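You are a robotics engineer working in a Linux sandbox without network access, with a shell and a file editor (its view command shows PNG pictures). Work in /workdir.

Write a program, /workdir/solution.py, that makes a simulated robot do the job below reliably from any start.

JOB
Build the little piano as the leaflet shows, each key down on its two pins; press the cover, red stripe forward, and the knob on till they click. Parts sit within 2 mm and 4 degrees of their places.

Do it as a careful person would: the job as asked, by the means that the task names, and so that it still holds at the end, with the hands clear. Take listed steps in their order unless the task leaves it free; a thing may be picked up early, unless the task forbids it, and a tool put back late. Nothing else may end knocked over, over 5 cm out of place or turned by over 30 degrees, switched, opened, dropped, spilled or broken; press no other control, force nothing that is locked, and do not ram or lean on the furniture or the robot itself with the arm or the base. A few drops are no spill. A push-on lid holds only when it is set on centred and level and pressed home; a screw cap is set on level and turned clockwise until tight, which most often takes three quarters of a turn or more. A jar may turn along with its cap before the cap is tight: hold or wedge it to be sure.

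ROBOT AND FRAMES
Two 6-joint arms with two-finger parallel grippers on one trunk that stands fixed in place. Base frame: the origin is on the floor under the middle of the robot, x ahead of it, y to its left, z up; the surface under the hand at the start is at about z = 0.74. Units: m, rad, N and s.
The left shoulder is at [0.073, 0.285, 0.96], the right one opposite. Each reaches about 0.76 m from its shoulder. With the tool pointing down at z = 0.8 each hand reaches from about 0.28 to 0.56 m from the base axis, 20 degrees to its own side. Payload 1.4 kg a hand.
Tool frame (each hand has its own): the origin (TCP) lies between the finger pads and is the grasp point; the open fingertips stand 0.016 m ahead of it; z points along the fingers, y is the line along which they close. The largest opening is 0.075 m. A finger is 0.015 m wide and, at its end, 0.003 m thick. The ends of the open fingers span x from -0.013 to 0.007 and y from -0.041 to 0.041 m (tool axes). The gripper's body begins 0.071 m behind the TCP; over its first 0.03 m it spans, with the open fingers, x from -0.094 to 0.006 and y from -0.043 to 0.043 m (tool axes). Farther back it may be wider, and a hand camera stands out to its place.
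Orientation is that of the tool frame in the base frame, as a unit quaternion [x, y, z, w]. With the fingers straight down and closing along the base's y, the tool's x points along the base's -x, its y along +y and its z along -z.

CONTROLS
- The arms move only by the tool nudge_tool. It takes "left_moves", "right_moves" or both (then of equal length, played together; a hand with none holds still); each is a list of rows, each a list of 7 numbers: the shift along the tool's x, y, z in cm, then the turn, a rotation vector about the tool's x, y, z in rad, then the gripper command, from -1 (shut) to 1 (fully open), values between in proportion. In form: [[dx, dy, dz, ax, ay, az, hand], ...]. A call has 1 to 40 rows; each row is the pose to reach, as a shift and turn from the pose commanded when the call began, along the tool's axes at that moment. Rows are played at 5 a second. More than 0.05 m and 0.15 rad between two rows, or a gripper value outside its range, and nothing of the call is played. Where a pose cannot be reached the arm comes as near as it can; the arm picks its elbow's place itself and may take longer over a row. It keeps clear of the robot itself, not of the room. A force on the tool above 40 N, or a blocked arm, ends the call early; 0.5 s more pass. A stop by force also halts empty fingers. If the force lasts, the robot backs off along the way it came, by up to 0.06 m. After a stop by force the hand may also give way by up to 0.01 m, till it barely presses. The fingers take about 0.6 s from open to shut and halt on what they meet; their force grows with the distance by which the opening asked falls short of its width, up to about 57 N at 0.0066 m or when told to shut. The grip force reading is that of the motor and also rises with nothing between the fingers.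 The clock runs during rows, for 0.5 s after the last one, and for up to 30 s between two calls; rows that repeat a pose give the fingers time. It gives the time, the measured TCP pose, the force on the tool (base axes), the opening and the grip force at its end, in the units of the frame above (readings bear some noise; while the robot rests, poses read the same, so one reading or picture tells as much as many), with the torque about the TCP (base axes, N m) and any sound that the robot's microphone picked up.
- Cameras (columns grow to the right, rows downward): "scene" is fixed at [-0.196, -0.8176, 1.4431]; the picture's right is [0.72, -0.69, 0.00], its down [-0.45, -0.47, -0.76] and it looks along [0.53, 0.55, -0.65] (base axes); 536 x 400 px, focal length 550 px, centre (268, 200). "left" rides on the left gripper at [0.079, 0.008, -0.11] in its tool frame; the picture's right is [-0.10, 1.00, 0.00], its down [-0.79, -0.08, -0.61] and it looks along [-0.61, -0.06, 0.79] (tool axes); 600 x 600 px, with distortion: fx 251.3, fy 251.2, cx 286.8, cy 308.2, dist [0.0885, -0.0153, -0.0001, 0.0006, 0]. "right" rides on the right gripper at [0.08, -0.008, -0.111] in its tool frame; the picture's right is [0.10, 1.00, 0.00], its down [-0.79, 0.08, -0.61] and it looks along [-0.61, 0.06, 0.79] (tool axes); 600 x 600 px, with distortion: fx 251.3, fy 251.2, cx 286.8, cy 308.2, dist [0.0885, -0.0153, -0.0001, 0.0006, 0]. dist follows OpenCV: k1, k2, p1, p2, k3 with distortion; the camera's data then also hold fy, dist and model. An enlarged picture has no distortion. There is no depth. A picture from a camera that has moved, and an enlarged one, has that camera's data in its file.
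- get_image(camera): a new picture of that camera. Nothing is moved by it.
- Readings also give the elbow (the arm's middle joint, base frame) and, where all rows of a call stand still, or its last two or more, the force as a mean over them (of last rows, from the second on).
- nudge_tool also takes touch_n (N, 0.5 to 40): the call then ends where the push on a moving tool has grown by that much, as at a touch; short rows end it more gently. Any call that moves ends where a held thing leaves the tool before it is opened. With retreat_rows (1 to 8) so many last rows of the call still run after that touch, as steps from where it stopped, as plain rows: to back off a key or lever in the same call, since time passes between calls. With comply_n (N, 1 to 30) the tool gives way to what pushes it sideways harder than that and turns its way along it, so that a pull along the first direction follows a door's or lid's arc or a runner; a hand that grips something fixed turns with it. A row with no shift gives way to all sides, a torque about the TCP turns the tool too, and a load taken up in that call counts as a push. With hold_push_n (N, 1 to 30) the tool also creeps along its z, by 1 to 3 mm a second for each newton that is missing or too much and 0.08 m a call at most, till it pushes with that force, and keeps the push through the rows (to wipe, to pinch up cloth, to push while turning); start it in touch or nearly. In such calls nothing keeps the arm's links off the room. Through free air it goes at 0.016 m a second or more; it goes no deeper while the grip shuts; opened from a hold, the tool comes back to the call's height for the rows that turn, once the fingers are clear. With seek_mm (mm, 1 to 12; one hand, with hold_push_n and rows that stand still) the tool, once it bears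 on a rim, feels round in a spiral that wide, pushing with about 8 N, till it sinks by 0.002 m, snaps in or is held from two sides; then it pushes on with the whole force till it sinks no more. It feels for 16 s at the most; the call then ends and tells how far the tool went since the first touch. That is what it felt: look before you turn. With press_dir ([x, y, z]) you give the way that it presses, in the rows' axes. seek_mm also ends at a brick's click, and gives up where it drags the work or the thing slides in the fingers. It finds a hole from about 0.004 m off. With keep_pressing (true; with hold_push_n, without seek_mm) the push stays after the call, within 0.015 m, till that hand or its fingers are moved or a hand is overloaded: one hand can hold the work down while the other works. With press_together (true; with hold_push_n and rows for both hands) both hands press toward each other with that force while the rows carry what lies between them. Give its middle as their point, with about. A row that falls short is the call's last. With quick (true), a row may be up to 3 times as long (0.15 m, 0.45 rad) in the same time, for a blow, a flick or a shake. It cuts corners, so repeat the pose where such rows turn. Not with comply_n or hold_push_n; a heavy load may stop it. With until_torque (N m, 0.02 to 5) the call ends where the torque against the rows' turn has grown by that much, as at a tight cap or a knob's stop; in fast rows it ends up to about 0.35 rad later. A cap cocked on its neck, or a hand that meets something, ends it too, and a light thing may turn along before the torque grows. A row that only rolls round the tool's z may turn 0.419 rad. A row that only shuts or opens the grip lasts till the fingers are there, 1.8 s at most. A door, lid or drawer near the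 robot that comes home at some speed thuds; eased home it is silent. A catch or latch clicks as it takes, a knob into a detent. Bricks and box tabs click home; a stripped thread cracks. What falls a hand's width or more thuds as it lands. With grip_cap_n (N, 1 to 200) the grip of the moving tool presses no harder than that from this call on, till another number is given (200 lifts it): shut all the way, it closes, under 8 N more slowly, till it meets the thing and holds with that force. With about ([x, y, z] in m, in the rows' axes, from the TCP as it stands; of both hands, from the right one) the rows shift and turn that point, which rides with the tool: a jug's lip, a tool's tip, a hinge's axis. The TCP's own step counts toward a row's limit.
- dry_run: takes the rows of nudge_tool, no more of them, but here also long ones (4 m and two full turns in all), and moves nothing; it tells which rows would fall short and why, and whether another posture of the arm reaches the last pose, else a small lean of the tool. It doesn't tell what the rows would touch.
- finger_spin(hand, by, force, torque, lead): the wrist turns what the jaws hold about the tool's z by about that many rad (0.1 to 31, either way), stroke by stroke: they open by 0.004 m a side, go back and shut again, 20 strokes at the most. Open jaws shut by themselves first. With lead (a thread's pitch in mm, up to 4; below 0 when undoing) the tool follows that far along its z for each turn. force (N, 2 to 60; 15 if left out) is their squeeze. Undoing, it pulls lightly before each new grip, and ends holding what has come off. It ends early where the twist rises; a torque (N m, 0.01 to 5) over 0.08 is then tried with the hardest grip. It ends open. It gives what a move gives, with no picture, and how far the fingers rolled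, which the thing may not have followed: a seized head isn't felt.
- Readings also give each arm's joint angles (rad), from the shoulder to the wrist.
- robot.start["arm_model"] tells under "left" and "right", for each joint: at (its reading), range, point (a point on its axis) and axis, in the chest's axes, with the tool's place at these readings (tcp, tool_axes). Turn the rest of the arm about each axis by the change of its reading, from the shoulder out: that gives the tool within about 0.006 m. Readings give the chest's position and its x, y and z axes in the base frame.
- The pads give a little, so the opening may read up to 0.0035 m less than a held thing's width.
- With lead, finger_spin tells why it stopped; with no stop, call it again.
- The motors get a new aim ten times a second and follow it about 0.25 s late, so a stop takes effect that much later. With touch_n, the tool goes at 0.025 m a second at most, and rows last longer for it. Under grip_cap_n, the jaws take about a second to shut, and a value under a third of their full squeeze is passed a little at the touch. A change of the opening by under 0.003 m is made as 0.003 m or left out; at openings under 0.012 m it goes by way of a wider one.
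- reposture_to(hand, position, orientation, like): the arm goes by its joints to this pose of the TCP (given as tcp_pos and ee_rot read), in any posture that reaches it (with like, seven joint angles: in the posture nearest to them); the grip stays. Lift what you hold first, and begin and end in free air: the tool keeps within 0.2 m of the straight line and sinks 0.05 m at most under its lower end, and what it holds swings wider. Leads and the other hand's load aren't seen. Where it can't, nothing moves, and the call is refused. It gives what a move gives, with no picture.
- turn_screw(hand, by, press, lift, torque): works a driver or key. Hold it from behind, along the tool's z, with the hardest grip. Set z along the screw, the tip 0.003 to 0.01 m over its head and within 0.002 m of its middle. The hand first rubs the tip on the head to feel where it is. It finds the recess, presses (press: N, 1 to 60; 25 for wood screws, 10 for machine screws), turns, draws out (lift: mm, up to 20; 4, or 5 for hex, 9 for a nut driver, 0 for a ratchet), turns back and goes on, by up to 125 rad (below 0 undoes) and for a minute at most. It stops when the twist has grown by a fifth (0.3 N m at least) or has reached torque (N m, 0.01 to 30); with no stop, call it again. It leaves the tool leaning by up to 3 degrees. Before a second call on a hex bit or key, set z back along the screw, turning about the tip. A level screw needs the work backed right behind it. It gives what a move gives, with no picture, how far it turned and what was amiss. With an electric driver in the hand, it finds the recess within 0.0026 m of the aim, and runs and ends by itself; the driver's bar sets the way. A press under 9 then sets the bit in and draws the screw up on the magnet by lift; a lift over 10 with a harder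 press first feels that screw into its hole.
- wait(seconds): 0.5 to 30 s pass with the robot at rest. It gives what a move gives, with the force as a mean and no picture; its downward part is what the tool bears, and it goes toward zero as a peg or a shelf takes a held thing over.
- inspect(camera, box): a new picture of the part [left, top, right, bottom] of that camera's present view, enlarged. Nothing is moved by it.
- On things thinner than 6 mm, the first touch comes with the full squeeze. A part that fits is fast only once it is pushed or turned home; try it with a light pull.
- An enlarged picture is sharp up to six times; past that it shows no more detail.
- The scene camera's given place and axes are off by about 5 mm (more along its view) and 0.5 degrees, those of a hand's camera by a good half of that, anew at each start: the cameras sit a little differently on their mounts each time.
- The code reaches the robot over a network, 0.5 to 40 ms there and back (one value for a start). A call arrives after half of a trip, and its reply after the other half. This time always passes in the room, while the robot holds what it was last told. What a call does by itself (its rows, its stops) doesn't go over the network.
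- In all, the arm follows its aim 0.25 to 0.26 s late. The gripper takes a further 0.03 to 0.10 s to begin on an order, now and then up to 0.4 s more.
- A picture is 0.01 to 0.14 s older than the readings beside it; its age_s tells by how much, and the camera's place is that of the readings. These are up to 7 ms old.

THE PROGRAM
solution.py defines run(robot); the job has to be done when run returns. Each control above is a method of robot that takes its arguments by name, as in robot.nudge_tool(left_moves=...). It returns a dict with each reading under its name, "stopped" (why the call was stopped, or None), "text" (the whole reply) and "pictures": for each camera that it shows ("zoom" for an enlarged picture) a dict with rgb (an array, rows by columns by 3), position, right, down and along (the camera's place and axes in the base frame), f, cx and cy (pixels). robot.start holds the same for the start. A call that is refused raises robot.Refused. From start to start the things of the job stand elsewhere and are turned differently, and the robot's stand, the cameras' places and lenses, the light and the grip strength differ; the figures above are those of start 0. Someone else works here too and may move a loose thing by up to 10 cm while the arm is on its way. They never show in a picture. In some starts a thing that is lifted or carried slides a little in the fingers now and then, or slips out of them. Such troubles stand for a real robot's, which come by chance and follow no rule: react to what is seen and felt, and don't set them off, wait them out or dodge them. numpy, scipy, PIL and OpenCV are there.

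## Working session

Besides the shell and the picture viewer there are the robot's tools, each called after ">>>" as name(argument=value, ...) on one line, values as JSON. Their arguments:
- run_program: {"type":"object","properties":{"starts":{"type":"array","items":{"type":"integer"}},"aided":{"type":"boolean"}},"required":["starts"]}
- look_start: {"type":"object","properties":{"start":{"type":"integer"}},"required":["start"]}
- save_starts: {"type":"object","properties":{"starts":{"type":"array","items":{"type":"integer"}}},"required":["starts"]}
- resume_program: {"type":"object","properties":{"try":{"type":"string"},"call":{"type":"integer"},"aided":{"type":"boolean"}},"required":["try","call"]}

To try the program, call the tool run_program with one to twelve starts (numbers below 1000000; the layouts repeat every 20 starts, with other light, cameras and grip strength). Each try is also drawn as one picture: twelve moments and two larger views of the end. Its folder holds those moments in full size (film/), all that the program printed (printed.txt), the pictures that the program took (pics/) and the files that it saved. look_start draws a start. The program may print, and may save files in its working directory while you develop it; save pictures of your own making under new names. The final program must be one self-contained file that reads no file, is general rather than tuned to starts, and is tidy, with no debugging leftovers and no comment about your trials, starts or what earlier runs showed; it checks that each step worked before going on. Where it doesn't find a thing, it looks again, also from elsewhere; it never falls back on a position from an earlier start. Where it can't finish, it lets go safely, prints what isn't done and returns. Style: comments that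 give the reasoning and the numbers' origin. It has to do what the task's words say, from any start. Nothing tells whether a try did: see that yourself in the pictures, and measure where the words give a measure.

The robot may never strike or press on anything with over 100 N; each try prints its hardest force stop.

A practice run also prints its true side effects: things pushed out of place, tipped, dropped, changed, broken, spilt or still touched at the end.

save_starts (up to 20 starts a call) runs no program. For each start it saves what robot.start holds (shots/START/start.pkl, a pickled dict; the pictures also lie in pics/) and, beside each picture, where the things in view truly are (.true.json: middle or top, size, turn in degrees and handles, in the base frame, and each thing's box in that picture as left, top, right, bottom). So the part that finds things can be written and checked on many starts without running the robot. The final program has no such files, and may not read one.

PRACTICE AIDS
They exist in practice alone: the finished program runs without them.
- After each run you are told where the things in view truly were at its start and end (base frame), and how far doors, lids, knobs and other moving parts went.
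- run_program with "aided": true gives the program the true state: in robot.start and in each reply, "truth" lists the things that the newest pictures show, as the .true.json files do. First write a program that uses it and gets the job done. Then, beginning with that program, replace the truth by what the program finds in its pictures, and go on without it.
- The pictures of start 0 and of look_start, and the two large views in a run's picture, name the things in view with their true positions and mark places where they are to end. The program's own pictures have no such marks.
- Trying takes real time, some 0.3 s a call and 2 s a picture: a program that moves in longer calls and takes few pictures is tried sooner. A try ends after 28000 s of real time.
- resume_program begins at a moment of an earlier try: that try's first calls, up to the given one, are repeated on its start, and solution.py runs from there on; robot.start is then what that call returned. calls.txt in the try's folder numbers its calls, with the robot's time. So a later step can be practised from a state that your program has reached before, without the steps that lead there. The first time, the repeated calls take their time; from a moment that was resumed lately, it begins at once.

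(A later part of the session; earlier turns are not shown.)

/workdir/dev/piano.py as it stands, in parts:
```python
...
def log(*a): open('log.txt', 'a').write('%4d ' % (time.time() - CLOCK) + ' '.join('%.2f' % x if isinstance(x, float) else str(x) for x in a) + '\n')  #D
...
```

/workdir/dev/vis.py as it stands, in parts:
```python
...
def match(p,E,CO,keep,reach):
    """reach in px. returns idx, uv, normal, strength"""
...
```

View /workdir/view/a.png

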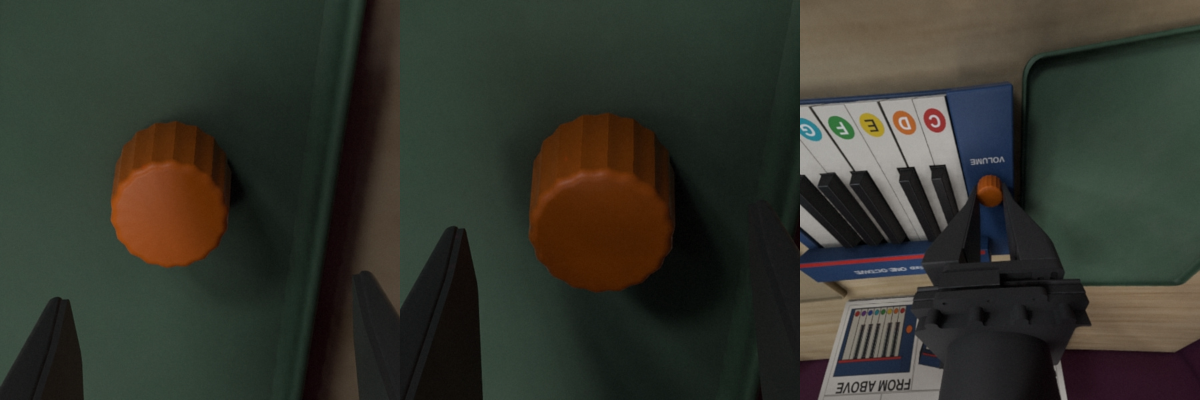

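>>> run_program(starts=[48103,7724,91265,3306,55847,612928,20449,870170,14591,333712,66653,9034])

```text
start 48103: the program ran to its end; ended at 1016 s after 640 calls; force stops 0; side effects: none; picture: runs/068_start48103/film.png
truly, at the start (base frame, m): key bed middle [0.472, 0.038, 0.765], turned -14.0 degrees; c note key middle [0.367, 0.34, 0.752], turned -4.0 degrees; sharp key middle [0.46, -0.149, 0.758], turned -85.0 degrees; d note key middle [0.574, 0.328, 0.752], turned -2.0 degrees; sharp key middle [0.462, -0.195, 0.758], turned -88.0 degrees; e note key middle [0.315, 0.343, 0.752], turned -2.0 degrees; f note key middle [0.47, 0.334, 0.752], turned -1.0 degrees; sharp key middle [0.465, -0.224, 0.758], turned 95.0 degrees; g note key middle [0.418, 0.337, 0.752], turned -3.0 degrees; sharp key middle [0.467, -0.287, 0.758], turned -89.0 degrees; a note key middle [0.454, 0.467, 0.752], turned 87.0 degrees; sharp key middle [0.469, -0.333, 0.758], turned -86.0 degrees; b note key middle [0.316, -0.229, 0.752], turned -178.0 degrees; top c note key middle [0.364, -0.272, 0.752], turned 180.0 degrees; key cover middle [0.577, -0.235, 0.754], turned -87.0 degrees; volume knob middle [0.582, 0.441, 0.753], turned -39.0 degrees
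truly, at the end (base frame, m): key bed middle [0.377, 0.022, 0.765], turned -89.0 degrees; c note key middle [0.37, 0.089, 0.767], turned -89.0 degrees; sharp key middle [0.396, -0.017, 0.773], turned -88.0 degrees; d note key middle [0.37, 0.065, 0.767], turned -89.0 degrees; sharp key middle [0.396, 0.01, 0.773], turned -89.0 degrees; e note key middle [0.371, 0.041, 0.767], turned -89.0 degrees; f note key middle [0.371, 0.018, 0.767], turned -89.0 degrees; sharp key middle [0.397, -0.044, 0.773], turned -89.0 degrees; g note key middle [0.372, -0.006, 0.767], turned -89.0 degrees; sharp key middle [0.394, 0.079, 0.773], turned -89.0 degrees; a note key middle [0.372, -0.029, 0.767], turned -89.0 degrees; sharp key middle [0.395, 0.051, 0.773], turned -89.0 degrees; b note key middle [0.373, -0.053, 0.767], turned -89.0 degrees; top c note key middle [0.374, -0.076, 0.767], turned -89.0 degrees; key cover middle [0.449, 0.008, 0.788], turned -89.0 degrees; volume knob middle [0.357, 0.123, 0.788], turned -55.0 degrees
built

start 7724: the program ran to its end; ended at 1177 s after 756 calls; force stops 0; side effects: none; picture: runs/068_start7724/film.png
truly, at the start (base frame, m): key bed middle [0.439, -0.056, 0.765], turned -3.0 degrees; c note key middle [0.419, 0.246, 0.752], turned -2.0 degrees; sharp key middle [0.514, -0.258, 0.758], turned -89.0 degrees; d note key middle [0.627, 0.243, 0.752], turned 0.0 degrees; sharp key middle [0.514, -0.304, 0.758], turned -92.0 degrees; e note key middle [0.367, 0.247, 0.752], turned 0.0 degrees; f note key middle [0.523, 0.245, 0.752], turned 1.0 degrees; sharp key middle [0.513, -0.35, 0.758], turned -91.0 degrees; g note key middle [0.471, 0.245, 0.752], turned -1.0 degrees; sharp key middle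 [0.512, -0.396, 0.758], turned -93.0 degrees; a note key middle [0.575, 0.244, 0.752], turned -2.0 degrees; sharp key middle [0.512, -0.442, 0.758], turned -90.0 degrees; b note key middle [0.366, -0.328, 0.752], turned 178.0 degrees; top c note key middle [0.418, -0.328, 0.752], turned -180.0 degrees; key cover middle [0.625, -0.351, 0.754], turned -91.0 degrees; volume knob middle [0.499, 0.37, 0.753], turned -91.0 degrees
truly, at the end (base frame, m): key bed middle [0.421, -0.022, 0.765], turned -89.0 degrees; c note key middle [0.414, 0.044, 0.767], turned -89.0 degrees; sharp key middle [0.44, -0.061, 0.773], turned -89.0 degrees; d note key middle [0.414, 0.021, 0.767], turned -89.0 degrees; sharp key middle [0.439, 0.035, 0.773], turned -89.0 degrees; e note key middle [0.415, -0.003, 0.767], turned -89.0 degrees; f note key middle [0.415, -0.026, 0.767], turned -89.0 degrees; sharp key middle [0.44, -0.034, 0.773], turned -89.0 degrees; g note key middle [0.416, -0.05, 0.767], turned -89.0 degrees; sharp key middle [0.44, 0.007, 0.773], turned -89.0 degrees; a note key middle [0.417, -0.074, 0.767], turned -89.0 degrees; sharp key middle [0.441, -0.088, 0.773], turned -89.0 degrees; b note key middle [0.416, -0.097, 0.767], turned -89.0 degrees; top c note key middle [0.417, -0.121, 0.767], turned -89.0 degrees; key cover middle [0.493, -0.037, 0.788], turned -89.0 degrees; volume knob middle [0.401, 0.079, 0.788], turned -101.0 degrees
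built

start 91265: the program ran to its end; ended at 955 s after 591 calls; force stops 0; side effects: none; picture: runs/068_start91265/film.png
truly, at the start (base frame, m): key bed middle [0.398, 0.016, 0.765], turned -95.0 degrees; c note key middle [0.314, 0.307, 0.752], turned -2.0 degrees; sharp key middle [0.412, -0.198, 0.758], turned -88.0 degrees; d note key middle [0.522, 0.303, 0.752], turned 0.0 degrees; sharp key middle [0.412, -0.244, 0.758], turned -91.0 degrees; e note key middle [0.262, 0.308, 0.752], turned 0.0 degrees; f note key middle [0.418, 0.305, 0.752], turned 1.0 degrees; sharp key middle [0.413, -0.29, 0.758], turned -90.0 degrees; g note key middle [0.37, 0.342, 0.752], turned 2.0 degrees; sharp key middle [0.412, -0.336, 0.758], turned -92.0 degrees; a note key middle [0.47, 0.304, 0.752], turned -2.0 degrees; sharp key middle [0.412, -0.382, 0.758], turned -89.0 degrees; b note key middle [0.265, -0.27, 0.752], turned 179.0 degrees; top c note key middle [0.317, -0.27, 0.752], turned -179.0 degrees; key cover middle [0.525, -0.29, 0.754], turned -90.0 degrees; volume knob middle [0.47, 0.42, 0.753], turned 56.0 degrees
truly, at the end (base frame, m): key bed middle [0.33, -0.002, 0.765], turned -89.0 degrees; c note key middle [0.323, 0.065, 0.767], turned -89.0 degrees; sharp key middle [0.348, -0.041, 0.773], turned -89.0 degrees; d note key middle [0.323, 0.041, 0.767], turned -89.0 degrees; sharp key middle [0.349, -0.068, 0.773], turned -89.0 degrees; e note key middle [0.323, 0.017, 0.767], turned -89.0 degrees; f note key middle [0.323, -0.006, 0.767], turned -89.0 degrees; sharp key middle [0.348, -0.014, 0.773], turned -89.0 degrees; g note key middle [0.324, -0.029, 0.767], turned -89.0 degrees; sharp key middle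 [0.347, 0.055, 0.773], turned -89.0 degrees; a note key middle [0.324, -0.053, 0.767], turned -89.0 degrees; sharp key middle [0.347, 0.027, 0.773], turned -89.0 degrees; b note key middle [0.324, -0.077, 0.767], turned -89.0 degrees; top c note key middle [0.325, -0.1, 0.767], turned -89.0 degrees; key cover middle [0.401, -0.016, 0.788], turned -89.0 degrees; volume knob middle [0.31, 0.099, 0.788], turned 38.0 degrees
built

start 3306: the program ran to its end; ended at 1163 s after 779 calls; force stops 0; side effects: none; picture: runs/068_start3306/film.png
truly, at the start (base frame, m): key bed middle [0.335, 0.064, 0.765], turned -84.0 degrees; c note key middle [0.274, 0.35, 0.752], turned -4.0 degrees; sharp key middle [0.385, -0.138, 0.758], turned 73.0 degrees; d note key middle [0.482, 0.34, 0.752], turned -2.0 degrees; sharp key middle [0.363, -0.194, 0.758], turned -91.0 degrees; e note key middle [0.222, 0.352, 0.752], turned -2.0 degrees; f note key middle [0.394, 0.428, 0.753], turned -3.0 degrees; sharp key middle [0.382, -0.245, 0.758], turned -91.0 degrees; g note key middle [0.326, 0.347, 0.752], turned -3.0 degrees; sharp key middle [0.363, -0.286, 0.758], turned -92.0 degrees; a note key middle [0.43, 0.343, 0.752], turned -4.0 degrees; sharp key middle [0.363, -0.332, 0.758], turned -89.0 degrees; b note key middle [0.215, -0.22, 0.752], turned 179.0 degrees; top c note key middle [0.271, -0.272, 0.752], turned 180.0 degrees; key cover middle [0.475, -0.24, 0.754], turned -90.0 degrees; volume knob middle [0.474, 0.451, 0.753], turned 73.0 degrees
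truly, at the end (base frame, m): key bed middle [0.277, 0.045, 0.765], turned -87.0 degrees; c note key middle [0.268, 0.112, 0.767], turned -88.0 degrees; sharp key middle [0.298, -0.02, 0.773], turned -87.0 degrees; d note key middle [0.269, 0.088, 0.767], turned -88.0 degrees; sharp key middle [0.294, 0.075, 0.773], turned -87.0 degrees; e note key middle [0.27, 0.065, 0.767], turned -87.0 degrees; f note key middle [0.271, 0.041, 0.767], turned -87.0 degrees; sharp key middle [0.297, 0.007, 0.773], turned -87.0 degrees; g note key middle [0.272, 0.017, 0.767], turned -87.0 degrees; sharp key middle [0.293, 0.103, 0.773], turned -87.0 degrees; a note key middle [0.273, -0.006, 0.767], turned -87.0 degrees; sharp key middle [0.296, 0.034, 0.773], turned -87.0 degrees; b note key middle [0.275, -0.03, 0.767], turned -88.0 degrees; top c note key middle [0.275, -0.053, 0.767], turned -87.0 degrees; key cover middle [0.349, 0.033, 0.788], turned -87.0 degrees; volume knob middle [0.254, 0.146, 0.788], turned 53.0 degrees
built

start 55847: the program ran to its end; ended at 980 s after 606 calls; force stops 0; side effects: none; picture: runs/068_start55847/film.png
truly, at the start (base frame, m): key bed middle [0.475, 0.01, 0.765], turned -97.0 degrees; c note key middle [0.367, 0.283, 0.752], turned -1.0 degrees; sharp key middle [0.461, -0.21, 0.758], turned -87.0 degrees; d note key middle [0.58, 0.353, 0.752], turned -173.0 degrees; sharp key middle [0.462, -0.256, 0.758], turned -90.0 degrees; e note key middle [0.315, 0.283, 0.752], turned 1.0 degrees; f note key middle [0.471, 0.283, 0.752], turned 2.0 degrees; sharp key middle [0.463, -0.302, 0.758], turned -89.0 degrees; g note key middle [0.419, 0.283, 0.752], turned 0.0 degrees; sharp key middle [0.464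, -0.348, 0.758], turned -91.0 degrees; a note key middle [0.523, 0.283, 0.752], turned -1.0 degrees; sharp key middle [0.465, -0.394, 0.758], turned -88.0 degrees; b note key middle [0.311, -0.261, 0.752], turned 8.0 degrees; top c note key middle [0.367, -0.284, 0.752], turned -178.0 degrees; key cover middle [0.575, -0.3, 0.754], turned -89.0 degrees; volume knob middle [0.445, 0.408, 0.753], turned -90.0 degrees
truly, at the end (base frame, m): key bed middle [0.377, -0.024, 0.765], turned -90.0 degrees; c note key middle [0.37, 0.042, 0.767], turned -90.0 degrees; sharp key middle [0.396, -0.09, 0.773], turned -90.0 degrees; d note key middle [0.371, 0.019, 0.767], turned -89.0 degrees; sharp key middle [0.395, -0.064, 0.773], turned -90.0 degrees; e note key middle [0.37, -0.005, 0.767], turned -90.0 degrees; f note key middle [0.371, -0.028, 0.767], turned -90.0 degrees; sharp key middle [0.395, -0.037, 0.773], turned -90.0 degrees; g note key middle [0.371, -0.052, 0.767], turned -90.0 degrees; sharp key middle [0.395, 0.033, 0.773], turned -90.0 degrees; a note key middle [0.371, -0.075, 0.767], turned -90.0 degrees; sharp key middle [0.395, 0.005, 0.773], turned -90.0 degrees; b note key middle [0.371, -0.099, 0.767], turned -90.0 degrees; top c note key middle [0.371, -0.123, 0.767], turned -90.0 degrees; key cover middle [0.448, -0.04, 0.788], turned -90.0 degrees; volume knob middle [0.358, 0.077, 0.788], turned -107.0 degrees
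built

start 612928: the program ran to its end; ended at 1004 s after 635 calls; force stops 0; side effects: none; picture: runs/068_start612928/film.png
truly, at the start (base frame, m): key bed middle [0.405, 0.003, 0.765], turned -17.0 degrees; c note key middle [0.32, 0.288, 0.752], turned -1.0 degrees; sharp key middle [0.417, -0.207, 0.758], turned -87.0 degrees; d note key middle [0.528, 0.288, 0.752], turned 1.0 degrees; sharp key middle [0.417, -0.253, 0.758], turned -90.0 degrees; e note key middle [0.268, 0.288, 0.752], turned 1.0 degrees; f note key middle [0.424, 0.288, 0.752], turned 2.0 degrees; sharp key middle [0.418, -0.299, 0.758], turned -89.0 degrees; g note key middle [0.372, 0.288, 0.752], turned 0.0 degrees; sharp key middle [0.418, -0.345, 0.758], turned -91.0 degrees; a note key middle [0.476, 0.288, 0.752], turned -1.0 degrees; sharp key middle [0.419, -0.391, 0.758], turned -88.0 degrees; b note key middle [0.27, -0.281, 0.752], turned 180.0 degrees; top c note key middle [0.322, -0.28, 0.752], turned -178.0 degrees; key cover middle [0.53, -0.298, 0.754], turned -89.0 degrees; volume knob middle [0.398, 0.413, 0.753], turned -90.0 degrees
truly, at the end (base frame, m): key bed middle [0.339, -0.014, 0.765], turned -91.0 degrees; c note key middle [0.334, 0.052, 0.767], turned -91.0 degrees; sharp key middle [0.359, 0.042, 0.773], turned -90.0 degrees; d note key middle [0.333, 0.029, 0.767], turned -91.0 degrees; sharp key middle [0.357, -0.081, 0.773], turned -91.0 degrees; e note key middle [0.333, 0.005, 0.767], turned -91.0 degrees; f note key middle [0.334, -0.018, 0.767], turned -90.0 degrees; sharp key middle [0.357, -0.054, 0.773], turned -91.0 degrees; g note key middle [0.333, -0.042, 0.767], turned -91.0 degrees; sharp key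 middle [0.358, -0.027, 0.773], turned -91.0 degrees; a note key middle [0.333, -0.065, 0.767], turned -91.0 degrees; sharp key middle [0.358, 0.014, 0.773], turned -91.0 degrees; b note key middle [0.333, -0.089, 0.767], turned -91.0 degrees; top c note key middle [0.332, -0.113, 0.767], turned -90.0 degrees; key cover middle [0.411, -0.031, 0.788], turned -91.0 degrees; volume knob middle [0.322, 0.087, 0.788], turned -104.0 degrees
built

start 20449: the program ran to its end; ended at 914 s after 611 calls; force stops 0; side effects: none; picture: runs/068_start20449/film.png
truly, at the start (base frame, m): key bed middle [0.341, -0.075, 0.765], turned -91.0 degrees; c note key middle [0.32, 0.188, 0.752], turned -1.0 degrees; sharp key middle [0.414, -0.294, 0.758], turned -86.0 degrees; d note key middle [0.528, 0.188, 0.752], turned 1.0 degrees; sharp key middle [0.416, -0.34, 0.758], turned -89.0 degrees; e note key middle [0.268, 0.188, 0.752], turned 1.0 degrees; f note key middle [0.424, 0.188, 0.752], turned 2.0 degrees; sharp key middle [0.417, -0.386, 0.758], turned -88.0 degrees; g note key middle [0.372, 0.188, 0.752], turned 0.0 degrees; sharp key middle [0.419, -0.432, 0.758], turned -90.0 degrees; a note key middle [0.476, 0.188, 0.752], turned -1.0 degrees; sharp key middle [0.42, -0.478, 0.758], turned -87.0 degrees; b note key middle [0.269, -0.371, 0.752], turned -179.0 degrees; top c note key middle [0.321, -0.369, 0.752], turned -177.0 degrees; key cover middle [0.53, -0.382, 0.754], turned -88.0 degrees; volume knob middle [0.398, 0.313, 0.753], turned -90.0 degrees
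truly, at the end (base frame, m): key bed middle [0.328, -0.058, 0.765], turned -90.0 degrees; c note key middle [0.322, 0.008, 0.767], turned -90.0 degrees; sharp key middle [0.346, -0.125, 0.773], turned -90.0 degrees; d note key middle [0.322, -0.015, 0.767], turned -90.0 degrees; sharp key middle [0.346, -0.098, 0.773], turned -90.0 degrees; e note key middle [0.321, -0.039, 0.767], turned -90.0 degrees; f note key middle [0.322, -0.063, 0.767], turned -90.0 degrees; sharp key middle [0.346, -0.03, 0.773], turned -90.0 degrees; g note key middle [0.321, -0.087, 0.767], turned -90.0 degrees; sharp key middle [0.346, -0.071, 0.773], turned -90.0 degrees; a note key middle [0.321, -0.11, 0.767], turned -90.0 degrees; sharp key middle [0.347, -0.002, 0.773], turned -90.0 degrees; b note key middle [0.321, -0.133, 0.767], turned -90.0 degrees; top c note key middle [0.321, -0.157, 0.767], turned -90.0 degrees; key cover middle [0.399, -0.075, 0.788], turned -90.0 degrees; volume knob middle [0.31, 0.043, 0.788], turned -93.0 degrees
built

start 870170: the program ran to its end; ended at 1032 s after 620 calls; force stops 0; side effects: none; picture: runs/068_start870170/film.png
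truly, at the start (base frame, m): key bed middle [0.467, -0.033, 0.765], turned 1.0 degrees; c note key middle [0.37, 0.238, 0.752], turned -1.0 degrees; sharp key middle [0.474, -0.256, 0.758], turned -89.0 degrees; d note key middle [0.578, 0.238, 0.752], turned 1.0 degrees; sharp key middle [0.472, -0.302, 0.758], turned -92.0 degrees; e note key middle [0.318, 0.238, 0.752], turned 1.0 degrees; f note key middle [0.474, 0.238, 0.752], turned 2.0 degrees; sharp key middle [0.471, -0.348, 0.758], turned -91.0 degrees; g note key middle [0.422, 0.238, 0.752], turned 0.0 degrees; sharp key middle [0.468, -0.409, 0.758], turned 88.0 degrees; a note key middle [0.526, 0.238, 0.752], turned -1.0 degrees; sharp key middle [0.469, -0.44, 0.758], turned -90.0 degrees; b note key middle [0.324, -0.324, 0.752], turned 178.0 degrees; top c note key middle [0.376, -0.325, 0.752], turned 180.0 degrees; key cover middle [0.584, -0.35, 0.754], turned -91.0 degrees; volume knob middle [0.527, 0.367, 0.753], turned 24.0 degrees
truly, at the end (base frame, m): key bed middle [0.375, -0.008, 0.765], turned -92.0 degrees; c note key middle [0.37, 0.058, 0.767], turned -91.0 degrees; sharp key middle [0.392, -0.021, 0.773], turned -92.0 degrees; d note key middle [0.37, 0.035, 0.767], turned -91.0 degrees; sharp key middle [0.394, 0.02, 0.773], turned -91.0 degrees; e note key middle [0.369, 0.012, 0.767], turned -92.0 degrees; f note key middle [0.368, -0.012, 0.767], turned -92.0 degrees; sharp key middle [0.392, -0.048, 0.773], turned -92.0 degrees; g note key middle [0.368, -0.035, 0.767], turned -92.0 degrees; sharp key middle [0.391, -0.075, 0.773], turned -92.0 degrees; a note key middle [0.367, -0.059, 0.767], turned -92.0 degrees; sharp key middle [0.395, 0.048, 0.773], turned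 -92.0 degrees; b note key middle [0.366, -0.083, 0.767], turned -92.0 degrees; top c note key middle [0.366, -0.106, 0.767], turned -92.0 degrees; key cover middle [0.446, -0.026, 0.788], turned -92.0 degrees; volume knob middle [0.359, 0.094, 0.788], turned 14.0 degrees
built

start 14591: the program ran to its end; ended at 1191 s after 713 calls; force stops 0; side effects: none; picture: runs/068_start14591/film.png
truly, at the start (base frame, m): key bed middle [0.509, -0.026, 0.765], turned 164.0 degrees; c note key middle [0.425, 0.235, 0.752], turned 1.0 degrees; sharp key middle [0.512, -0.248, 0.758], turned -88.0 degrees; d note key middle [0.633, 0.241, 0.752], turned 3.0 degrees; sharp key middle [0.512, -0.294, 0.758], turned -91.0 degrees; e note key middle [0.373, 0.233, 0.752], turned 3.0 degrees; f note key middle [0.529, 0.238, 0.752], turned 4.0 degrees; sharp key middle [0.513, -0.34, 0.758], turned -90.0 degrees; g note key middle [0.477, 0.236, 0.752], turned 2.0 degrees; sharp key middle [0.512, -0.386, 0.758], turned -92.0 degrees; a note key middle [0.581, 0.239, 0.752], turned 1.0 degrees; sharp key middle [0.512, -0.432, 0.758], turned -89.0 degrees; b note key middle [0.365, -0.32, 0.752], turned 179.0 degrees; top c note key middle [0.417, -0.32, 0.752], turned -179.0 degrees; key cover middle [0.625, -0.34, 0.754], turned -90.0 degrees; volume knob middle [0.633, 0.363, 0.753], turned 146.0 degrees
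truly, at the end (base frame, m): key bed middle [0.435, -0.01, 0.765], turned -89.0 degrees; c note key middle [0.428, 0.057, 0.767], turned -89.0 degrees; sharp key middle [0.453, 0.047, 0.773], turned -89.0 degrees; d note key middle [0.429, 0.032, 0.767], turned -89.0 degrees; sharp key middle [0.454, 0.019, 0.773], turned -89.0 degrees; e note key middle [0.429, 0.009, 0.767], turned -89.0 degrees; f note key middle [0.429, -0.014, 0.767], turned -89.0 degrees; sharp key middle [0.455, -0.076, 0.773], turned -89.0 degrees; g note key middle [0.43, -0.038, 0.767], turned -89.0 degrees; sharp key middle [0.454, -0.023, 0.773], turned -89.0 degrees; a note key middle [0.43, -0.062, 0.767], turned -89.0 degrees; sharp key middle [0.454, -0.05, 0.773], turned -89.0 degrees; b note key middle [0.43, -0.085, 0.767], turned -89.0 degrees; top c note key middle [0.431, -0.109, 0.767], turned -89.0 degrees; key cover middle [0.507, -0.025, 0.788], turned -89.0 degrees; volume knob middle [0.415, 0.091, 0.788], turned 140.0 degrees
built

start 333712: the program ran to its end; ended at 1076 s after 649 calls; force stops 0; side effects: none; picture: runs/068_start333712/film.png
truly, at the start (base frame, m): key bed middle [0.401, 0.019, 0.765], turned -88.0 degrees; c note key middle [0.32, 0.288, 0.752], turned -1.0 degrees; sharp key middle [0.419, -0.212, 0.758], turned -93.0 degrees; d note key middle [0.533, 0.377, 0.753], turned 0.0 degrees; sharp key middle [0.415, -0.258, 0.758], turned -96.0 degrees; e note key middle [0.268, 0.288, 0.752], turned 1.0 degrees; f note key middle [0.424, 0.288, 0.752], turned 2.0 degrees; sharp key middle [0.411, -0.304, 0.758], turned -95.0 degrees; g note key middle [0.372, 0.288, 0.752], turned 0.0 degrees; sharp key middle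 [0.407, -0.35, 0.758], turned -97.0 degrees; a note key middle [0.476, 0.288, 0.752], turned -1.0 degrees; sharp key middle [0.403, -0.395, 0.758], turned -94.0 degrees; b note key middle [0.266, -0.272, 0.752], turned 174.0 degrees; top c note key middle [0.317, -0.276, 0.752], turned 176.0 degrees; key cover middle [0.523, -0.313, 0.754], turned -95.0 degrees; volume knob middle [0.414, 0.42, 0.753], turned 81.0 degrees
truly, at the end (base frame, m): key bed middle [0.347, -0.002, 0.765], turned -100.0 degrees; c note key middle [0.352, 0.064, 0.767], turned -100.0 degrees; sharp key middle [0.375, 0.051, 0.773], turned -100.0 degrees; d note key middle [0.348, 0.041, 0.767], turned -100.0 degrees; sharp key middle [0.359, -0.044, 0.773], turned -100.0 degrees; e note key middle [0.344, 0.018, 0.767], turned -100.0 degrees; f note key middle [0.34, -0.005, 0.767], turned -100.0 degrees; sharp key middle [0.354, -0.071, 0.773], turned -100.0 degrees; g note key middle [0.336, -0.028, 0.767], turned -100.0 degrees; sharp key middle [0.363, -0.018, 0.773], turned -99.0 degrees; a note key middle [0.332, -0.052, 0.767], turned -100.0 degrees; sharp key middle [0.37, 0.023, 0.773], turned -100.0 degrees; b note key middle [0.328, -0.075, 0.767], turned -100.0 degrees; top c note key middle [0.325, -0.098, 0.767], turned -100.0 degrees; key cover middle [0.415, -0.03, 0.788], turned -100.0 degrees; volume knob middle [0.346, 0.101, 0.788], turned 53.0 degrees
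built

start 66653: the program ran to its end; ended at 1101 s after 674 calls; force stops 0; side effects: none; picture: runs/068_start66653/film.png
truly, at the start (base frame, m): key bed middle [0.314, -0.143, 0.765], turned -163.0 degrees; c note key middle [0.274, 0.145, 0.752], turned -1.0 degrees; sharp key middle [0.363, -0.356, 0.758], turned -88.0 degrees; d note key middle [0.482, 0.144, 0.752], turned 1.0 degrees; sharp key middle [0.363, -0.402, 0.758], turned -91.0 degrees; e note key middle [0.222, 0.145, 0.752], turned 1.0 degrees; f note key middle [0.378, 0.144, 0.752], turned 2.0 degrees; sharp key middle [0.363, -0.448, 0.758], turned -90.0 degrees; g note key middle [0.326, 0.145, 0.752], turned 0.0 degrees; sharp key middle [0.363, -0.494, 0.758], turned -92.0 degrees; a note key middle [0.43, 0.144, 0.752], turned -1.0 degrees; sharp key middle [0.363, -0.54, 0.758], turned -89.0 degrees; b note key middle [0.215, -0.428, 0.752], turned 179.0 degrees; top c note key middle [0.267, -0.428, 0.752], turned -179.0 degrees; key cover middle [0.475, -0.448, 0.754], turned -90.0 degrees; volume knob middle [0.352, 0.27, 0.753], turned -90.0 degrees
truly, at the end (base frame, m): key bed middle [0.318, -0.134, 0.765], turned -80.0 degrees; c note key middle [0.301, -0.069, 0.767], turned -80.0 degrees; sharp key middle [0.327, -0.074, 0.773], turned -80.0 degrees; d note key middle [0.305, -0.092, 0.767], turned -80.0 degrees; sharp key middle [0.343, -0.169, 0.773], turned -80.0 degrees; e note key middle [0.309, -0.115, 0.767], turned -80.0 degrees; f note key middle [0.313, -0.138, 0.767], turned -80.0 degrees; sharp key middle [0.348, -0.196, 0.773], turned -80.0 degrees; g note key middle [0.317, -0.162, 0.767], turned -80.0 degrees; sharp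 key middle [0.339, -0.143, 0.773], turned -80.0 degrees; a note key middle [0.321, -0.185, 0.767], turned -80.0 degrees; sharp key middle [0.332, -0.102, 0.773], turned -80.0 degrees; b note key middle [0.325, -0.209, 0.767], turned -80.0 degrees; top c note key middle [0.33, -0.231, 0.767], turned -80.0 degrees; key cover middle [0.391, -0.137, 0.788], turned -80.0 degrees; volume knob middle [0.282, -0.037, 0.788], turned -76.0 degrees
built

start 9034: the program ran to its end; ended at 1146 s after 672 calls; force stops 0; side effects: none; picture: runs/068_start9034/film.png
truly, at the start (base frame, m): key bed middle [0.31, 0.018, 0.765], turned -169.0 degrees; c note key middle [0.27, 0.288, 0.752], turned -1.0 degrees; sharp key middle [0.363, -0.198, 0.758], turned -88.0 degrees; d note key middle [0.478, 0.288, 0.752], turned 1.0 degrees; sharp key middle [0.363, -0.244, 0.758], turned -91.0 degrees; e note key middle [0.218, 0.288, 0.752], turned 1.0 degrees; f note key middle [0.374, 0.288, 0.752], turned 2.0 degrees; sharp key middle [0.363, -0.29, 0.758], turned -90.0 degrees; g note key middle [0.322, 0.288, 0.752], turned 0.0 degrees; sharp key middle [0.363, -0.336, 0.758], turned -92.0 degrees; a note key middle [0.426, 0.288, 0.752], turned -1.0 degrees; sharp key middle [0.338, -0.383, 0.758], turned 83.0 degrees; b note key middle [0.215, -0.27, 0.752], turned 179.0 degrees; top c note key middle [0.267, -0.27, 0.752], turned -179.0 degrees; key cover middle [0.475, -0.29, 0.754], turned -90.0 degrees; volume knob middle [0.348, 0.413, 0.753], turned -90.0 degrees
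truly, at the end (base frame, m): key bed middle [0.309, -0.001, 0.765], turned -90.0 degrees; c note key middle [0.303, 0.065, 0.767], turned -90.0 degrees; sharp key middle [0.328, -0.041, 0.773], turned -90.0 degrees; d note key middle [0.302, 0.041, 0.767], turned -90.0 degrees; sharp key middle [0.327, -0.014, 0.773], turned -90.0 degrees; e note key middle [0.303, 0.018, 0.767], turned -90.0 degrees; f note key middle [0.303, -0.005, 0.767], turned -90.0 degrees; sharp key middle [0.328, 0.028, 0.773], turned -90.0 degrees; g note key middle [0.302, -0.029, 0.767], turned -90.0 degrees; sharp key middle [0.327, 0.056, 0.773], turned -90.0 degrees; a note key middle [0.303, -0.052, 0.767], turned -90.0 degrees; sharp key middle [0.327, -0.067, 0.773], turned -90.0 degrees; b note key middle [0.303, -0.076, 0.767], turned -90.0 degrees; top c note key middle [0.303, -0.099, 0.767], turned -90.0 degrees; key cover middle [0.38, -0.017, 0.788], turned -90.0 degrees; volume knob middle [0.29, 0.101, 0.788], turned -113.0 degrees
built
```

```bash
cd /workdir; grep -H "unmoved" runs/068*/log.txt | cut -c6-110 | awk '{ if ($5*$5+$6*$6>4) print }'; python3 dev/lg.py 068 | grep -v "^quiet\|^cal" | grep -v "^sharp right b0 p0 s0 c0.0 \(!closer0\.[0-9]* \)\?z[-0-9.]* \?\(!hold\[[^]]*\]\)\?\.* G\. f" | sed 's/; the commanded pose is now the measured one//g; s/!hold\[\([0-9.]*\), \([0-9.]*\)[^]]*\]/h\1,\2/g' | grep "==\|G!\|again\|SLIP\|hunt\|force\|prise\|!bed" | cut -c1-300
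```

```text
== 068_start14591
== 068_start20449
== 068_start3306
E left b0 p0 s0 c0.0 !again0.00 S S
sharp right b0 p0 s0 c0.0 !again0.58 !closer0.38 z-0.5.... G. f0.3
sharp right b0 p0 s0 c0.0 !again0.56 !closer0.51 z-0.5... G. f-0.2
sharp right b0 p0 s0 c0.0 !again0.57 !closer0.31
sharp right b0 p0 s0 c0.0 !again0.59 !closer0.55 z-0.2 h81.9,79.8... G. f-0.1
knob left b0 p20 s0 c1.4 z0.1 h48.4,69.2. h46.9,62.6. h47.5,62.7. G !bed[67.0, 40.4] h44.4,48.9. !PLAY left None None 22.30 ["he arm can: row 2 (row 2: the arm would meet the robot's body; short by 0.0 m and 0.0 rad)"] P0! f1.4
== 068_start333712
== 068_start48103
A left b1 p0 s0 c0.0 !again0.06 S S
== 068_start55847
== 068_start612928
sharp right b0 p0 s0 c0.0 z0.6... G....! G![6.44, 0.9, 0.1, 16.6, 1.5, 0.1, 16.9] . f0.1
knob left b0 p0 s0 c0.0 !again0.00 S S
== 068_start66653
== 068_start7724
cover right b1 p20 s0 c1.4 z-0.7... G. h75.7,83.5...!... G![1.51, -0.0, 0.5, 7.7, -0.0, 0.5, 7.9] . P1
== 068_start870170
== 068_start9034
== 068_start91265
```

```bash
cd /workdir; tail -22 runs/068_start3306/log.txt | cut -c1-200; grep survey runs/068_start3306/log.txt | grep sharp | cut -c1-200; for d in runs/06[4678]*; do grep survey $d/log.txt | head -8 | grep -o "sharp[0-9]*" | sed 's/sharp//' | sort -n | awk -v d=$d '{a[NR]=$1} END{print a[int((NR+1)/2)], a[1], NR, d}'; done | sort -n | head -8
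```

```text
1013    hold [48.4 69.2] [37.5 53.6] [ 0.3  0.1  0.2  0.5  0.2 -0. ]
1013   holes [ 1.1 -0.6 44.7]
1015    land [-1.7  0.7 -2.5] [  1.8 -13.7   5.8  -5.5  -1.2   1.2] 230
1016    land [-1.1  0.6 -1.5] [  1.2 -17.8   6.6  -7.4  -0.1   3.5] 230
1022    bed [68.3 63.6] [-0.1 -1.5 -0.1  0.1  0.1  0.1]
1022    held [46.9 62.6] [36.2 46.9] [-0.1 -0.1  0.1  0.2  0.3 -0. ]
1023    hold [46.9 62.6] [36.2 46.9] [-0.1 -0.1  0.1  0.2  0.3 -0. ]
1023   holes [-0.7  0.4 13.5]
1026    land [-0.1  0.4 -0.3] [  2.6 -17.1   4.7  -5.5  -2.9   4.5] 229
1031    bed [68.9 62.3] [ 0.   0.1  0.5  0.1 -0.  -0. ]
1031    held [47.5 62.7] [37.5 47. ] [ 0.  -0.2  0.2 -0.3 -0.   0. ]
1032    hold [47.5 62.7] [37.5 47. ] [ 0.  -0.2  0.2 -0.3 -0.   0. ]
1032   holes [-0.4 -0.3 14.4]
1036    glide 0.00 [ 0.3 -0.   1.1] [0.4, 0.8, 3.6]
1043    bed [67.  40.4] [ 0.3  0.4 -0.1 -0.4 -0.1 -0.1]
1043    held [33.8 28.4] [19.   9.9] [ 0.1  0.6 -0.2  0.5  0.1 -0. ]
1044    hold [44.4 48.9] [21.5 17.3] [ 0.1  2.2 -1.2  1.3  0.   0. ]
1044   holes [0.2 1.4 0.2]
1050 PLAY left None None 22.30 ["he arm can: row 2 (row 2: the arm would meet the robot's body; short by 0.0 m and 0.0 rad)"]
1051   pressed 0 [ 0.2  2.1 -0.2]
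1057 PLAY left None snap 0.00 []
1058   felt 1.43 1 [-1.3, 1.7, 8.0]
 129 survey [294.5 344.5] {} A79/100 G83/100 C90/100 F84/100 E86/100 knob90/100 sharp56/10
 188 survey [ 294.5 -245.5] {} top C87/100 B90/100 cover87/100 sharp62/90 sharp76/77 sharp86/70 sharp71/72 sharp70/101
 222 survey [ 394.5 -245.5] {} top C91/100 cover89/100 sharp56/105 sharp76/100 sharp74/47 sharp76/52
 301 survey [ 215.9 -228.3] {'distance': 280.0} top C91/100 sharp77/75 sharp91/82 sharp83/84 sharp73/99
 318 survey [ 382.4 -256.3] {'distance': 280.0} sharp56/103 sharp66/85 sharp77/37 sharp73/9
 361 survey [ 294.5 -245.5] {'roll': 1.2, 'distance': 320.0} B89/100 top C94/100 sharp79/74 sharp60/69 sharp81/69 sharp79/74
67 56 12 runs/066_start305
70 55 10 runs/068_start333712
70 63 10 runs/066_start302
71 59 12 runs/067_start317
71 61 10 runs/064_start233
71 64 10 runs/068_start48103
71 64 10 runs/068_start9034
73 55 10 runs/067_start320
```

```bash
cd /workdir; cat > /tmp/ag.py <<'E'
import glob,re,numpy as np
rows=[]
for f in sorted(glob.glob('runs/05[24]*/log.txt')+glob.glob('runs/06[4678]*/log.txt')):
    part=None; L=open(f).read().split('\n')
    for i,l in enumerate(L):
        m=re.match(r' *\d+ pick (top C|\S+)',l)
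        if m: part=m.group(1)
        m=re.match(r' *\d+    again (\S+) (\S+) (\[.*\])',l)
        if m:
            nxt=[x for x in L[i+1:i+8] if 'closer' in x or ' pick ' in x[:11]][:1]
            rows.append((float(m.group(1)),part,f[5:-8],m.group(2),m.group(3),nxt[0][5:60].strip() if nxt else ''))
for p in ('sharp','knob','cover'):
    s=np.array([r[0] for r in rows if r[1]==p]); print(p,len(s),np.percentile(s,[1,3,10,50]))
s=np.array([r[0] for r in rows if r[1] not in('sharp','knob','cover')]); print('white',len(s),np.percentile(s,[1,3,10,50]))
for r in sorted(rows):
    if r[0]<0.6: print(*r)
E
python3 /tmp/ag.py | cut -c1-170
```

```text
sharp 310 [0.56 0.59 0.71 0.84]
knob 60 [0.     0.5005 0.699  0.805 ]
cover 61 [0.712 0.728 0.81  0.89 ]
white 558 [0.     0.0371 0.86   0.93  ]
0.0 C 064_start223 1.00 [18.  19.3  0.7  0.2  0.  -3.3] pick C left back0 pitch0 slant0 cost0.0 room 7.00
0.0 E 052_start205 1.00 [-0.  0.  0.  0. -0.  0.] pick E left back0 pitch0 slant0 cost0.0 room 20.00
0.0 E 066_start305 1.00 [ 18.8 -10.2  -0.    0.    0.   -3.4] pick E left back0 pitch0 slant0 cost0.0 room 17.65
0.0 E 068_start3306 1.00 [ 10.6 -22.9  -0.4  -0.1   0.   -4.5] pick E left back0 pitch0 slant0 cost0.0 room 20.00
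0.0 F 066_start303 1.00 [15.7  0.1  0.1  0.   0.  -2.3] pick F left back0 pitch0 slant0 cost0.0 room 20.00
0.0 knob 052_start216 1.00 [-1.8 10.3 -0.1  0.1 -0.  -0. ] pick knob left back0 pitch10 slant0 cost0.3 room 20.00
0.0 knob 068_start612928 1.00 [ 3.9 -3.6 -0.5  0.  -0.1 -0. ] pick knob left back0 pitch0 slant0 cost0.0 room 20.00
0.0 top C 052_start213 1.00 [-0. -0.  0. -0. -0.  0.] pick top C right back0 pitch0 slant-6 cost0.3 room 20.0
0.0 top C 052_start219 1.00 [ 0.  0. -0. -0. -0. -0.] pick top C right back0 pitch0 slant-6 cost0.3 room 20.0
0.01 D 052_start208 1.00 [ 0.7 -1.4 -0.  -0.  -0.  -0.1] pick D left back0 pitch0 slant0 cost0.0 room 17.42
0.01 E 064_start232 1.00 [  4.1  11.6   0.2   0.    0.1 -17.1] pick E left back0 pitch0 slant0 cost0.0 room 20.00
0.02 A 064_start238 1.00 [17.6 17.2  0.6  0.2 -0.  -2.9] pick A left back0 pitch0 slant0 cost0.0 room 20.00
0.02 C 068_start9034 1.00 [18.2 26.3  0.5  0.1 -0.  -8.2] pick C left back0 pitch0 slant0 cost0.0 room 7.00
0.02 E 052_start213 1.00 [ 6.6 10.  -0.   0.   0.   0.7] pick E right back0 pitch10 slant0 cost0.3 room 20.00
0.02 E 052_start213 1.00 [-2.7 -4.3  0.2 -0.1 -0.  -1. ] pick E right back0 pitch10 slant0 cost0.3 room 20.00
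0.02 E 052_start213 1.00 [0.1 4.9 0.2 0.1 0.  0.7] pick E right back0 pitch10 slant0 cost0.3 room 20.00
0.02 E 052_start213 1.00 [0.6 5.6 0.1 0.1 0.  0.8] pick E right back0 pitch10 slant0 cost0.3 room 20.00
0.03 B 067_start317 1.00 [19.6 -7.3  0.6  0.2  0.4  1. ] pick B right back0 pitch0 slant0 cost0.0 room 20.00
0.03 C 068_start14591 1.00 [22.8 19.3  0.5  0.5  0.9 -0.9] pick C left back0 pitch0 slant0 cost0.0 room 7.00
0.04 C 052_start213 1.00 [ 0.7  5.3 -0.8 -0.5 -0.   0.9] pick C left back0 pitch-10 slant0 cost0.3 room 20.00
0.04 E 052_start213 1.00 [0.3 5.7 0.6 0.3 0.  0.4] pick E right back0 pitch10 slant0 cost0.3 room 20.00
0.05 C 052_start216 1.00 [-7.5  7.4 -0.1  0.   0.1  2.4] pick C left back0 pitch0 slant0 cost0.0 room 13.99
0.05 F 052_start213 1.00 [ 3.6 -5.7 -0.3  0.   0.  -3.7] pick F right back0 pitch20 slant-6 cost1.6 room 20.00
0.05 F 052_start213 1.00 [-0.2  4.4  3.   0.7  0.   0.1] pick F right back0 pitch20 slant-6 cost1.6 room 19.30
0.06 A 068_start48103 1.00 [14.  -4.5  2.2 -0.4 -0.1 -1.4] pick A left back1 pitch0 slant0 cost0.0 room 20.00
0.07 E 052_start219 1.00 [-8.1 -3.   4.8  2.7  0.8 -2. ] pick E left back0 pitch0 slant6 cost0.3 room 20.00
0.1 G 052_start213 1.00 [-1.6 -8.2 -0.9 -0.4 -0.   0.1] pick G right back0 pitch10 slant-6 cost0.6 room 20.00
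0.14 D 052_start216 1.00 [ 4.   1.4  2.8 -0.3  2.2 -2.1] pick D left back0 pitch0 slant-6 cost0.3 room 18.24
0.14 G 064_start237 1.00 [-3.5  2.8 -1.3  0.2  0.5  2.8] 
0.15 A 052_start213 1.00 [-7.1  3.1  9.1  0.4 -0.1 -0. ] pick A right back0 pitch28 slant-6 cost2.9 room 20.00
0.16 C 052_start219 1.00 [-5.5 11.8  1.   0.5  0.3  0.9] pick C left back0 pitch0 slant0 cost0.0 room 20.00
0.16 G 052_start219 1.00 [-7.2  1.2  1.3 -0.9 -0.1 -1.5] pick G left back0 pitch0 slant0 cost0.0 room 20.00
0.18 A 052_start219 1.00 [-7.5 -0.1  1.7 -1.4 -0.1 -1.5] pick A left back0 pitch0 slant0 cost0.0 room 20.00
0.5 sharp 067_start316 0.26 [-0.5 -0.5  0.9  1.6  0.3  0. ] pick sharp right back0 pitch0 slant0 cost0.0 room 20.00
0.52 sharp 064_start238 0.24 [15.3 -0.8 -4.   1.  -0.2  0.6] pick sharp right back0 pitch0 slant0 cost0.0 room 20.00
0.55 sharp 064_start223 1.41 [-0.   0.3  1.  -0.9 -0.1 -0. ] closer 0.63 [-1.4 -1.2 -1.2 -0.3  0.  -1.2]
0.56 sharp 064_start226 1.17 [-0.4  0.7  0.6 -1.2  0.5  0. ] closer 0.49 [ 0.3 -1.  -0.9  0.   0.1 -0.1]
0.56 sharp 068_start3306 0.24 [-0.8  2.5 -0.2 -0.5  0.2 -0.6] closer 0.51 [ 0.2  0.5 -1.8 -0.1  0.4 -0.1]
0.57 sharp 067_start316 0.32 [-1.6  0.8 -0.5 -0.6  0.3  0. ] closer 0.79 [ 0.3 -1.8  0.9 -0.2  0.  -0.1]
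0.57 sharp 068_start3306 0.19 [ 1.3  5.2 -2.1 -0.   0.  -0.4] closer 0.31 [ 0.5 13.8 -2.1 -0.1 -0.  -1.5]
0.58 sharp 068_start3306 0.20 [-0.7  3.6 -3.2  1.2  0.5 -0.4] closer 0.38 [ 0.5  0.5 -0.5  0.1  0.1 -0.5]
0.59 sharp 064_start237 0.41 [-2.   3.1  1.7 -0.1 -0.1 -0.2] closer 0.72 [ 0.7  0.6 -0.5  0.2  0.4 -0.2]
0.59 sharp 067_start320 0.29 [ 0.1  0.3  1.2  0.3  0.8 -0.5] closer 0.69 [-0.5  3.6 -3.8 -0.3 -0.2 -0.3]
0.59 sharp 068_start3306 0.25 [-0.3  2.4 -3.8  0.1  0.9 -0.5] closer 0.55 [-0.1  1.7 -3.6 -0.   0.   0.5]
```

```bash
cd /workdir; cat dev/dv.py | cut -c1-220 | head -50; grep -A1 -H "closer" runs/06[4678]*/log.txt | grep -B1 "txt- *[0-9]* pick " | grep closer | cut -c6-100
```

```text
from piano import *
import pickle,glob,json,time,sys
from PIL import Image
np.set_printoptions(precision=2,suppress=True,linewidth=200)
def show(T): v=untwist(T); return np.r_[v[:3],np.degrees(v[3:])]
def rect(p,T,xr,yr,res=0.2,grid=10,gamma=1):
    X,Y=np.meshgrid(np.arange(xr[0],xr[1],res),np.arange(yr[1],yr[0],-res))
    uv=p.pixels(apply(T,np.stack([X,Y,X*0],-1))).astype(np.float32)
    im=np.clip(cv2.remap(p.rgb,uv[...,0],uv[...,1],cv2.INTER_CUBIC),0,255); im=(255*(im/255.)**gamma).astype(np.uint8)
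    if grid:
        for x in np.arange(np.ceil(xr[0]/grid),xr[1]/grid)*grid:
            u=int(round((x-xr[0])/res)); im[::4,u:u+1]=(255,255,255); cv2.putText(im,'%g'%x,(u-10,10),0,0.36,(255,255,0),1)
        for y in np.arange(np.ceil(yr[0]/grid),yr[1]/grid)*grid:
            v=int(round((yr[1]-y)/res)); im[v:v+1,::4]=(255,255,255); cv2.putText(im,'%g'%y,(0,v+3),0,0.36,(255,255,0),1)
    return im
def mont(ims,cols=3,size=None,out='/workdir/view/a.png'):
    if size: ims=[cv2.resize(i,(size,int(size*i.shape[0]/i.shape[1])),interpolation=cv2.INTER_AREA) for i in ims]
    H=max(i.shape[0] for i in ims);W=max(i.shape[1] for i in ims); m=np.zeros((H*((len(ims)+cols-1)//cols),W*min(cols,len(ims)),3),np.uint8)
    for k,i in enumerate(ims): m[k//cols*H:k//cols*H+i.shape[0],k%cols*W:k%cols*W+i.shape[1]]=i
    Image.fromarray(m).save(out)
def logs(pat='/workdir/runs/01[56]_*'):
    for d in sorted(glob.glob(pat)):
        start,log,tr=pickle.load(open(d+'/log.pkl','rb')); yield d.split('/')[-1],type('R',(),dict(start=start)),log,tr
def loadpic(path):
    p=json.load(open(path[:-4]+'.json')); p['rgb']=np.array(Image.open(path).convert('RGB')); P=Picture(p)
    U,_,V=np.linalg.svd(np.array([p['right'],p['down'],p['along']]).T); P.T=pose(U@V,np.array(p['position'])*1000); return P
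def draw(p,m,scale=1,gamma=1):
    im=cv2.resize((255*(p.rgb/255)**gamma).astype(np.uint8),None,fx=scale,fy=scale,interpolation=cv2.INTER_CUBIC)
    if not m.expected: return im
    off=np.full(len(m.at),9.); off[m.found]=m.offsets
    for u,o in zip((m.at+.5)*scale-.5,off):
        cv2.circle(im,(int(u[0]*16),int(u[1]*16)),18,(0,255,0) if abs(o)<1 else (255,255,0) if o<9 else (255,0,255),-1,cv2.LINE_AA,4)
    return im
def truth_pose(t,origin=(0,0,0)):
    return flat(t['centre'][0]*1000,t['centre'][1]*1000,t['foot_top_z'][0]*1000,np.radians(t['yaw']))@shift(*origin)
from scipy.spatial import cKDTree
def edges_of(body):
    return np.vstack([np.hstack([apply(P,s.edges[:,:3]),s.edges[:,9:],np.abs(s.edges[:,3:6]@P[:3,:3].T)]) for s,P in body])
def ba(build,P,free,obs,reaches,sig=3.,verbose=True):
    """obs: dict(items=[(pic,arg)],pose,guess,spread,pivot,others(arg,T)). build(P,arg)->body"""
    P0=dict(P); P=dict(P)
    for reach in reaches:
        cache={}
        def get(arg):
            if arg not in cache:
                b=build(P,arg); E=edges_of(b); D=[]
                for k in free:
                    E2=edges_of(build({**P,k:P[k]+1e-3},arg)); d,j=cKDTree(E2).query(E); D.append(np.where(d[:,None]<0.02,(E2[j]-E)[:,:4]/1e-3,0))
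                cache[arg]=b,np.stack(D,-1) if D else np.zeros((len(E),4,0))
            return cache[arg]
064_start221/log.txt: 799    closer 0.49 [-0.1  0.  -1.3  0.   0.4  0.4]
064_start223/log.txt: 974    closer 0.48 [-0.2 -1.5 -3.5 -0.6 -0.2  0.6]
064_start226/log.txt: 913    closer 0.54 [-0.1 -2.2 -1.8 -0.   0.1  0.7]
064_start232/log.txt: 529    closer 0.00 [-2.1 -0.  -0.2  0.  -0.  -0.1]
064_start238/log.txt: 521    closer 0.00 [0. 0. 0. 0. 0. 0.]
066_start304/log.txt: 784    closer 0.34 [0.9 0.5 0.7 0.1 0.1 1.8]
067_start316/log.txt: 765    closer 0.49 [ 1.4 -1.3  1.   0.1  0.2 -0. ]
067_start316/log.txt: 842    closer 0.43 [ 0.   0.3 -0.6  0.   0.6  0.3]
068_start3306/log.txt: 443    closer 0.00 [0. 0. 0. 0. 0. 0.]
068_start3306/log.txt: 889    closer 0.31 [ 0.5 13.8 -2.1 -0.1 -0.  -1.5]
068_start48103/log.txt: 433    closer 0.00 [-0.6  0.   0.  -0.  -0.  -0. ]
068_start66653/log.txt: 754    closer 0.43 [ 0.6  0.2 -3.7 -0.1  0.3  0.2]
```

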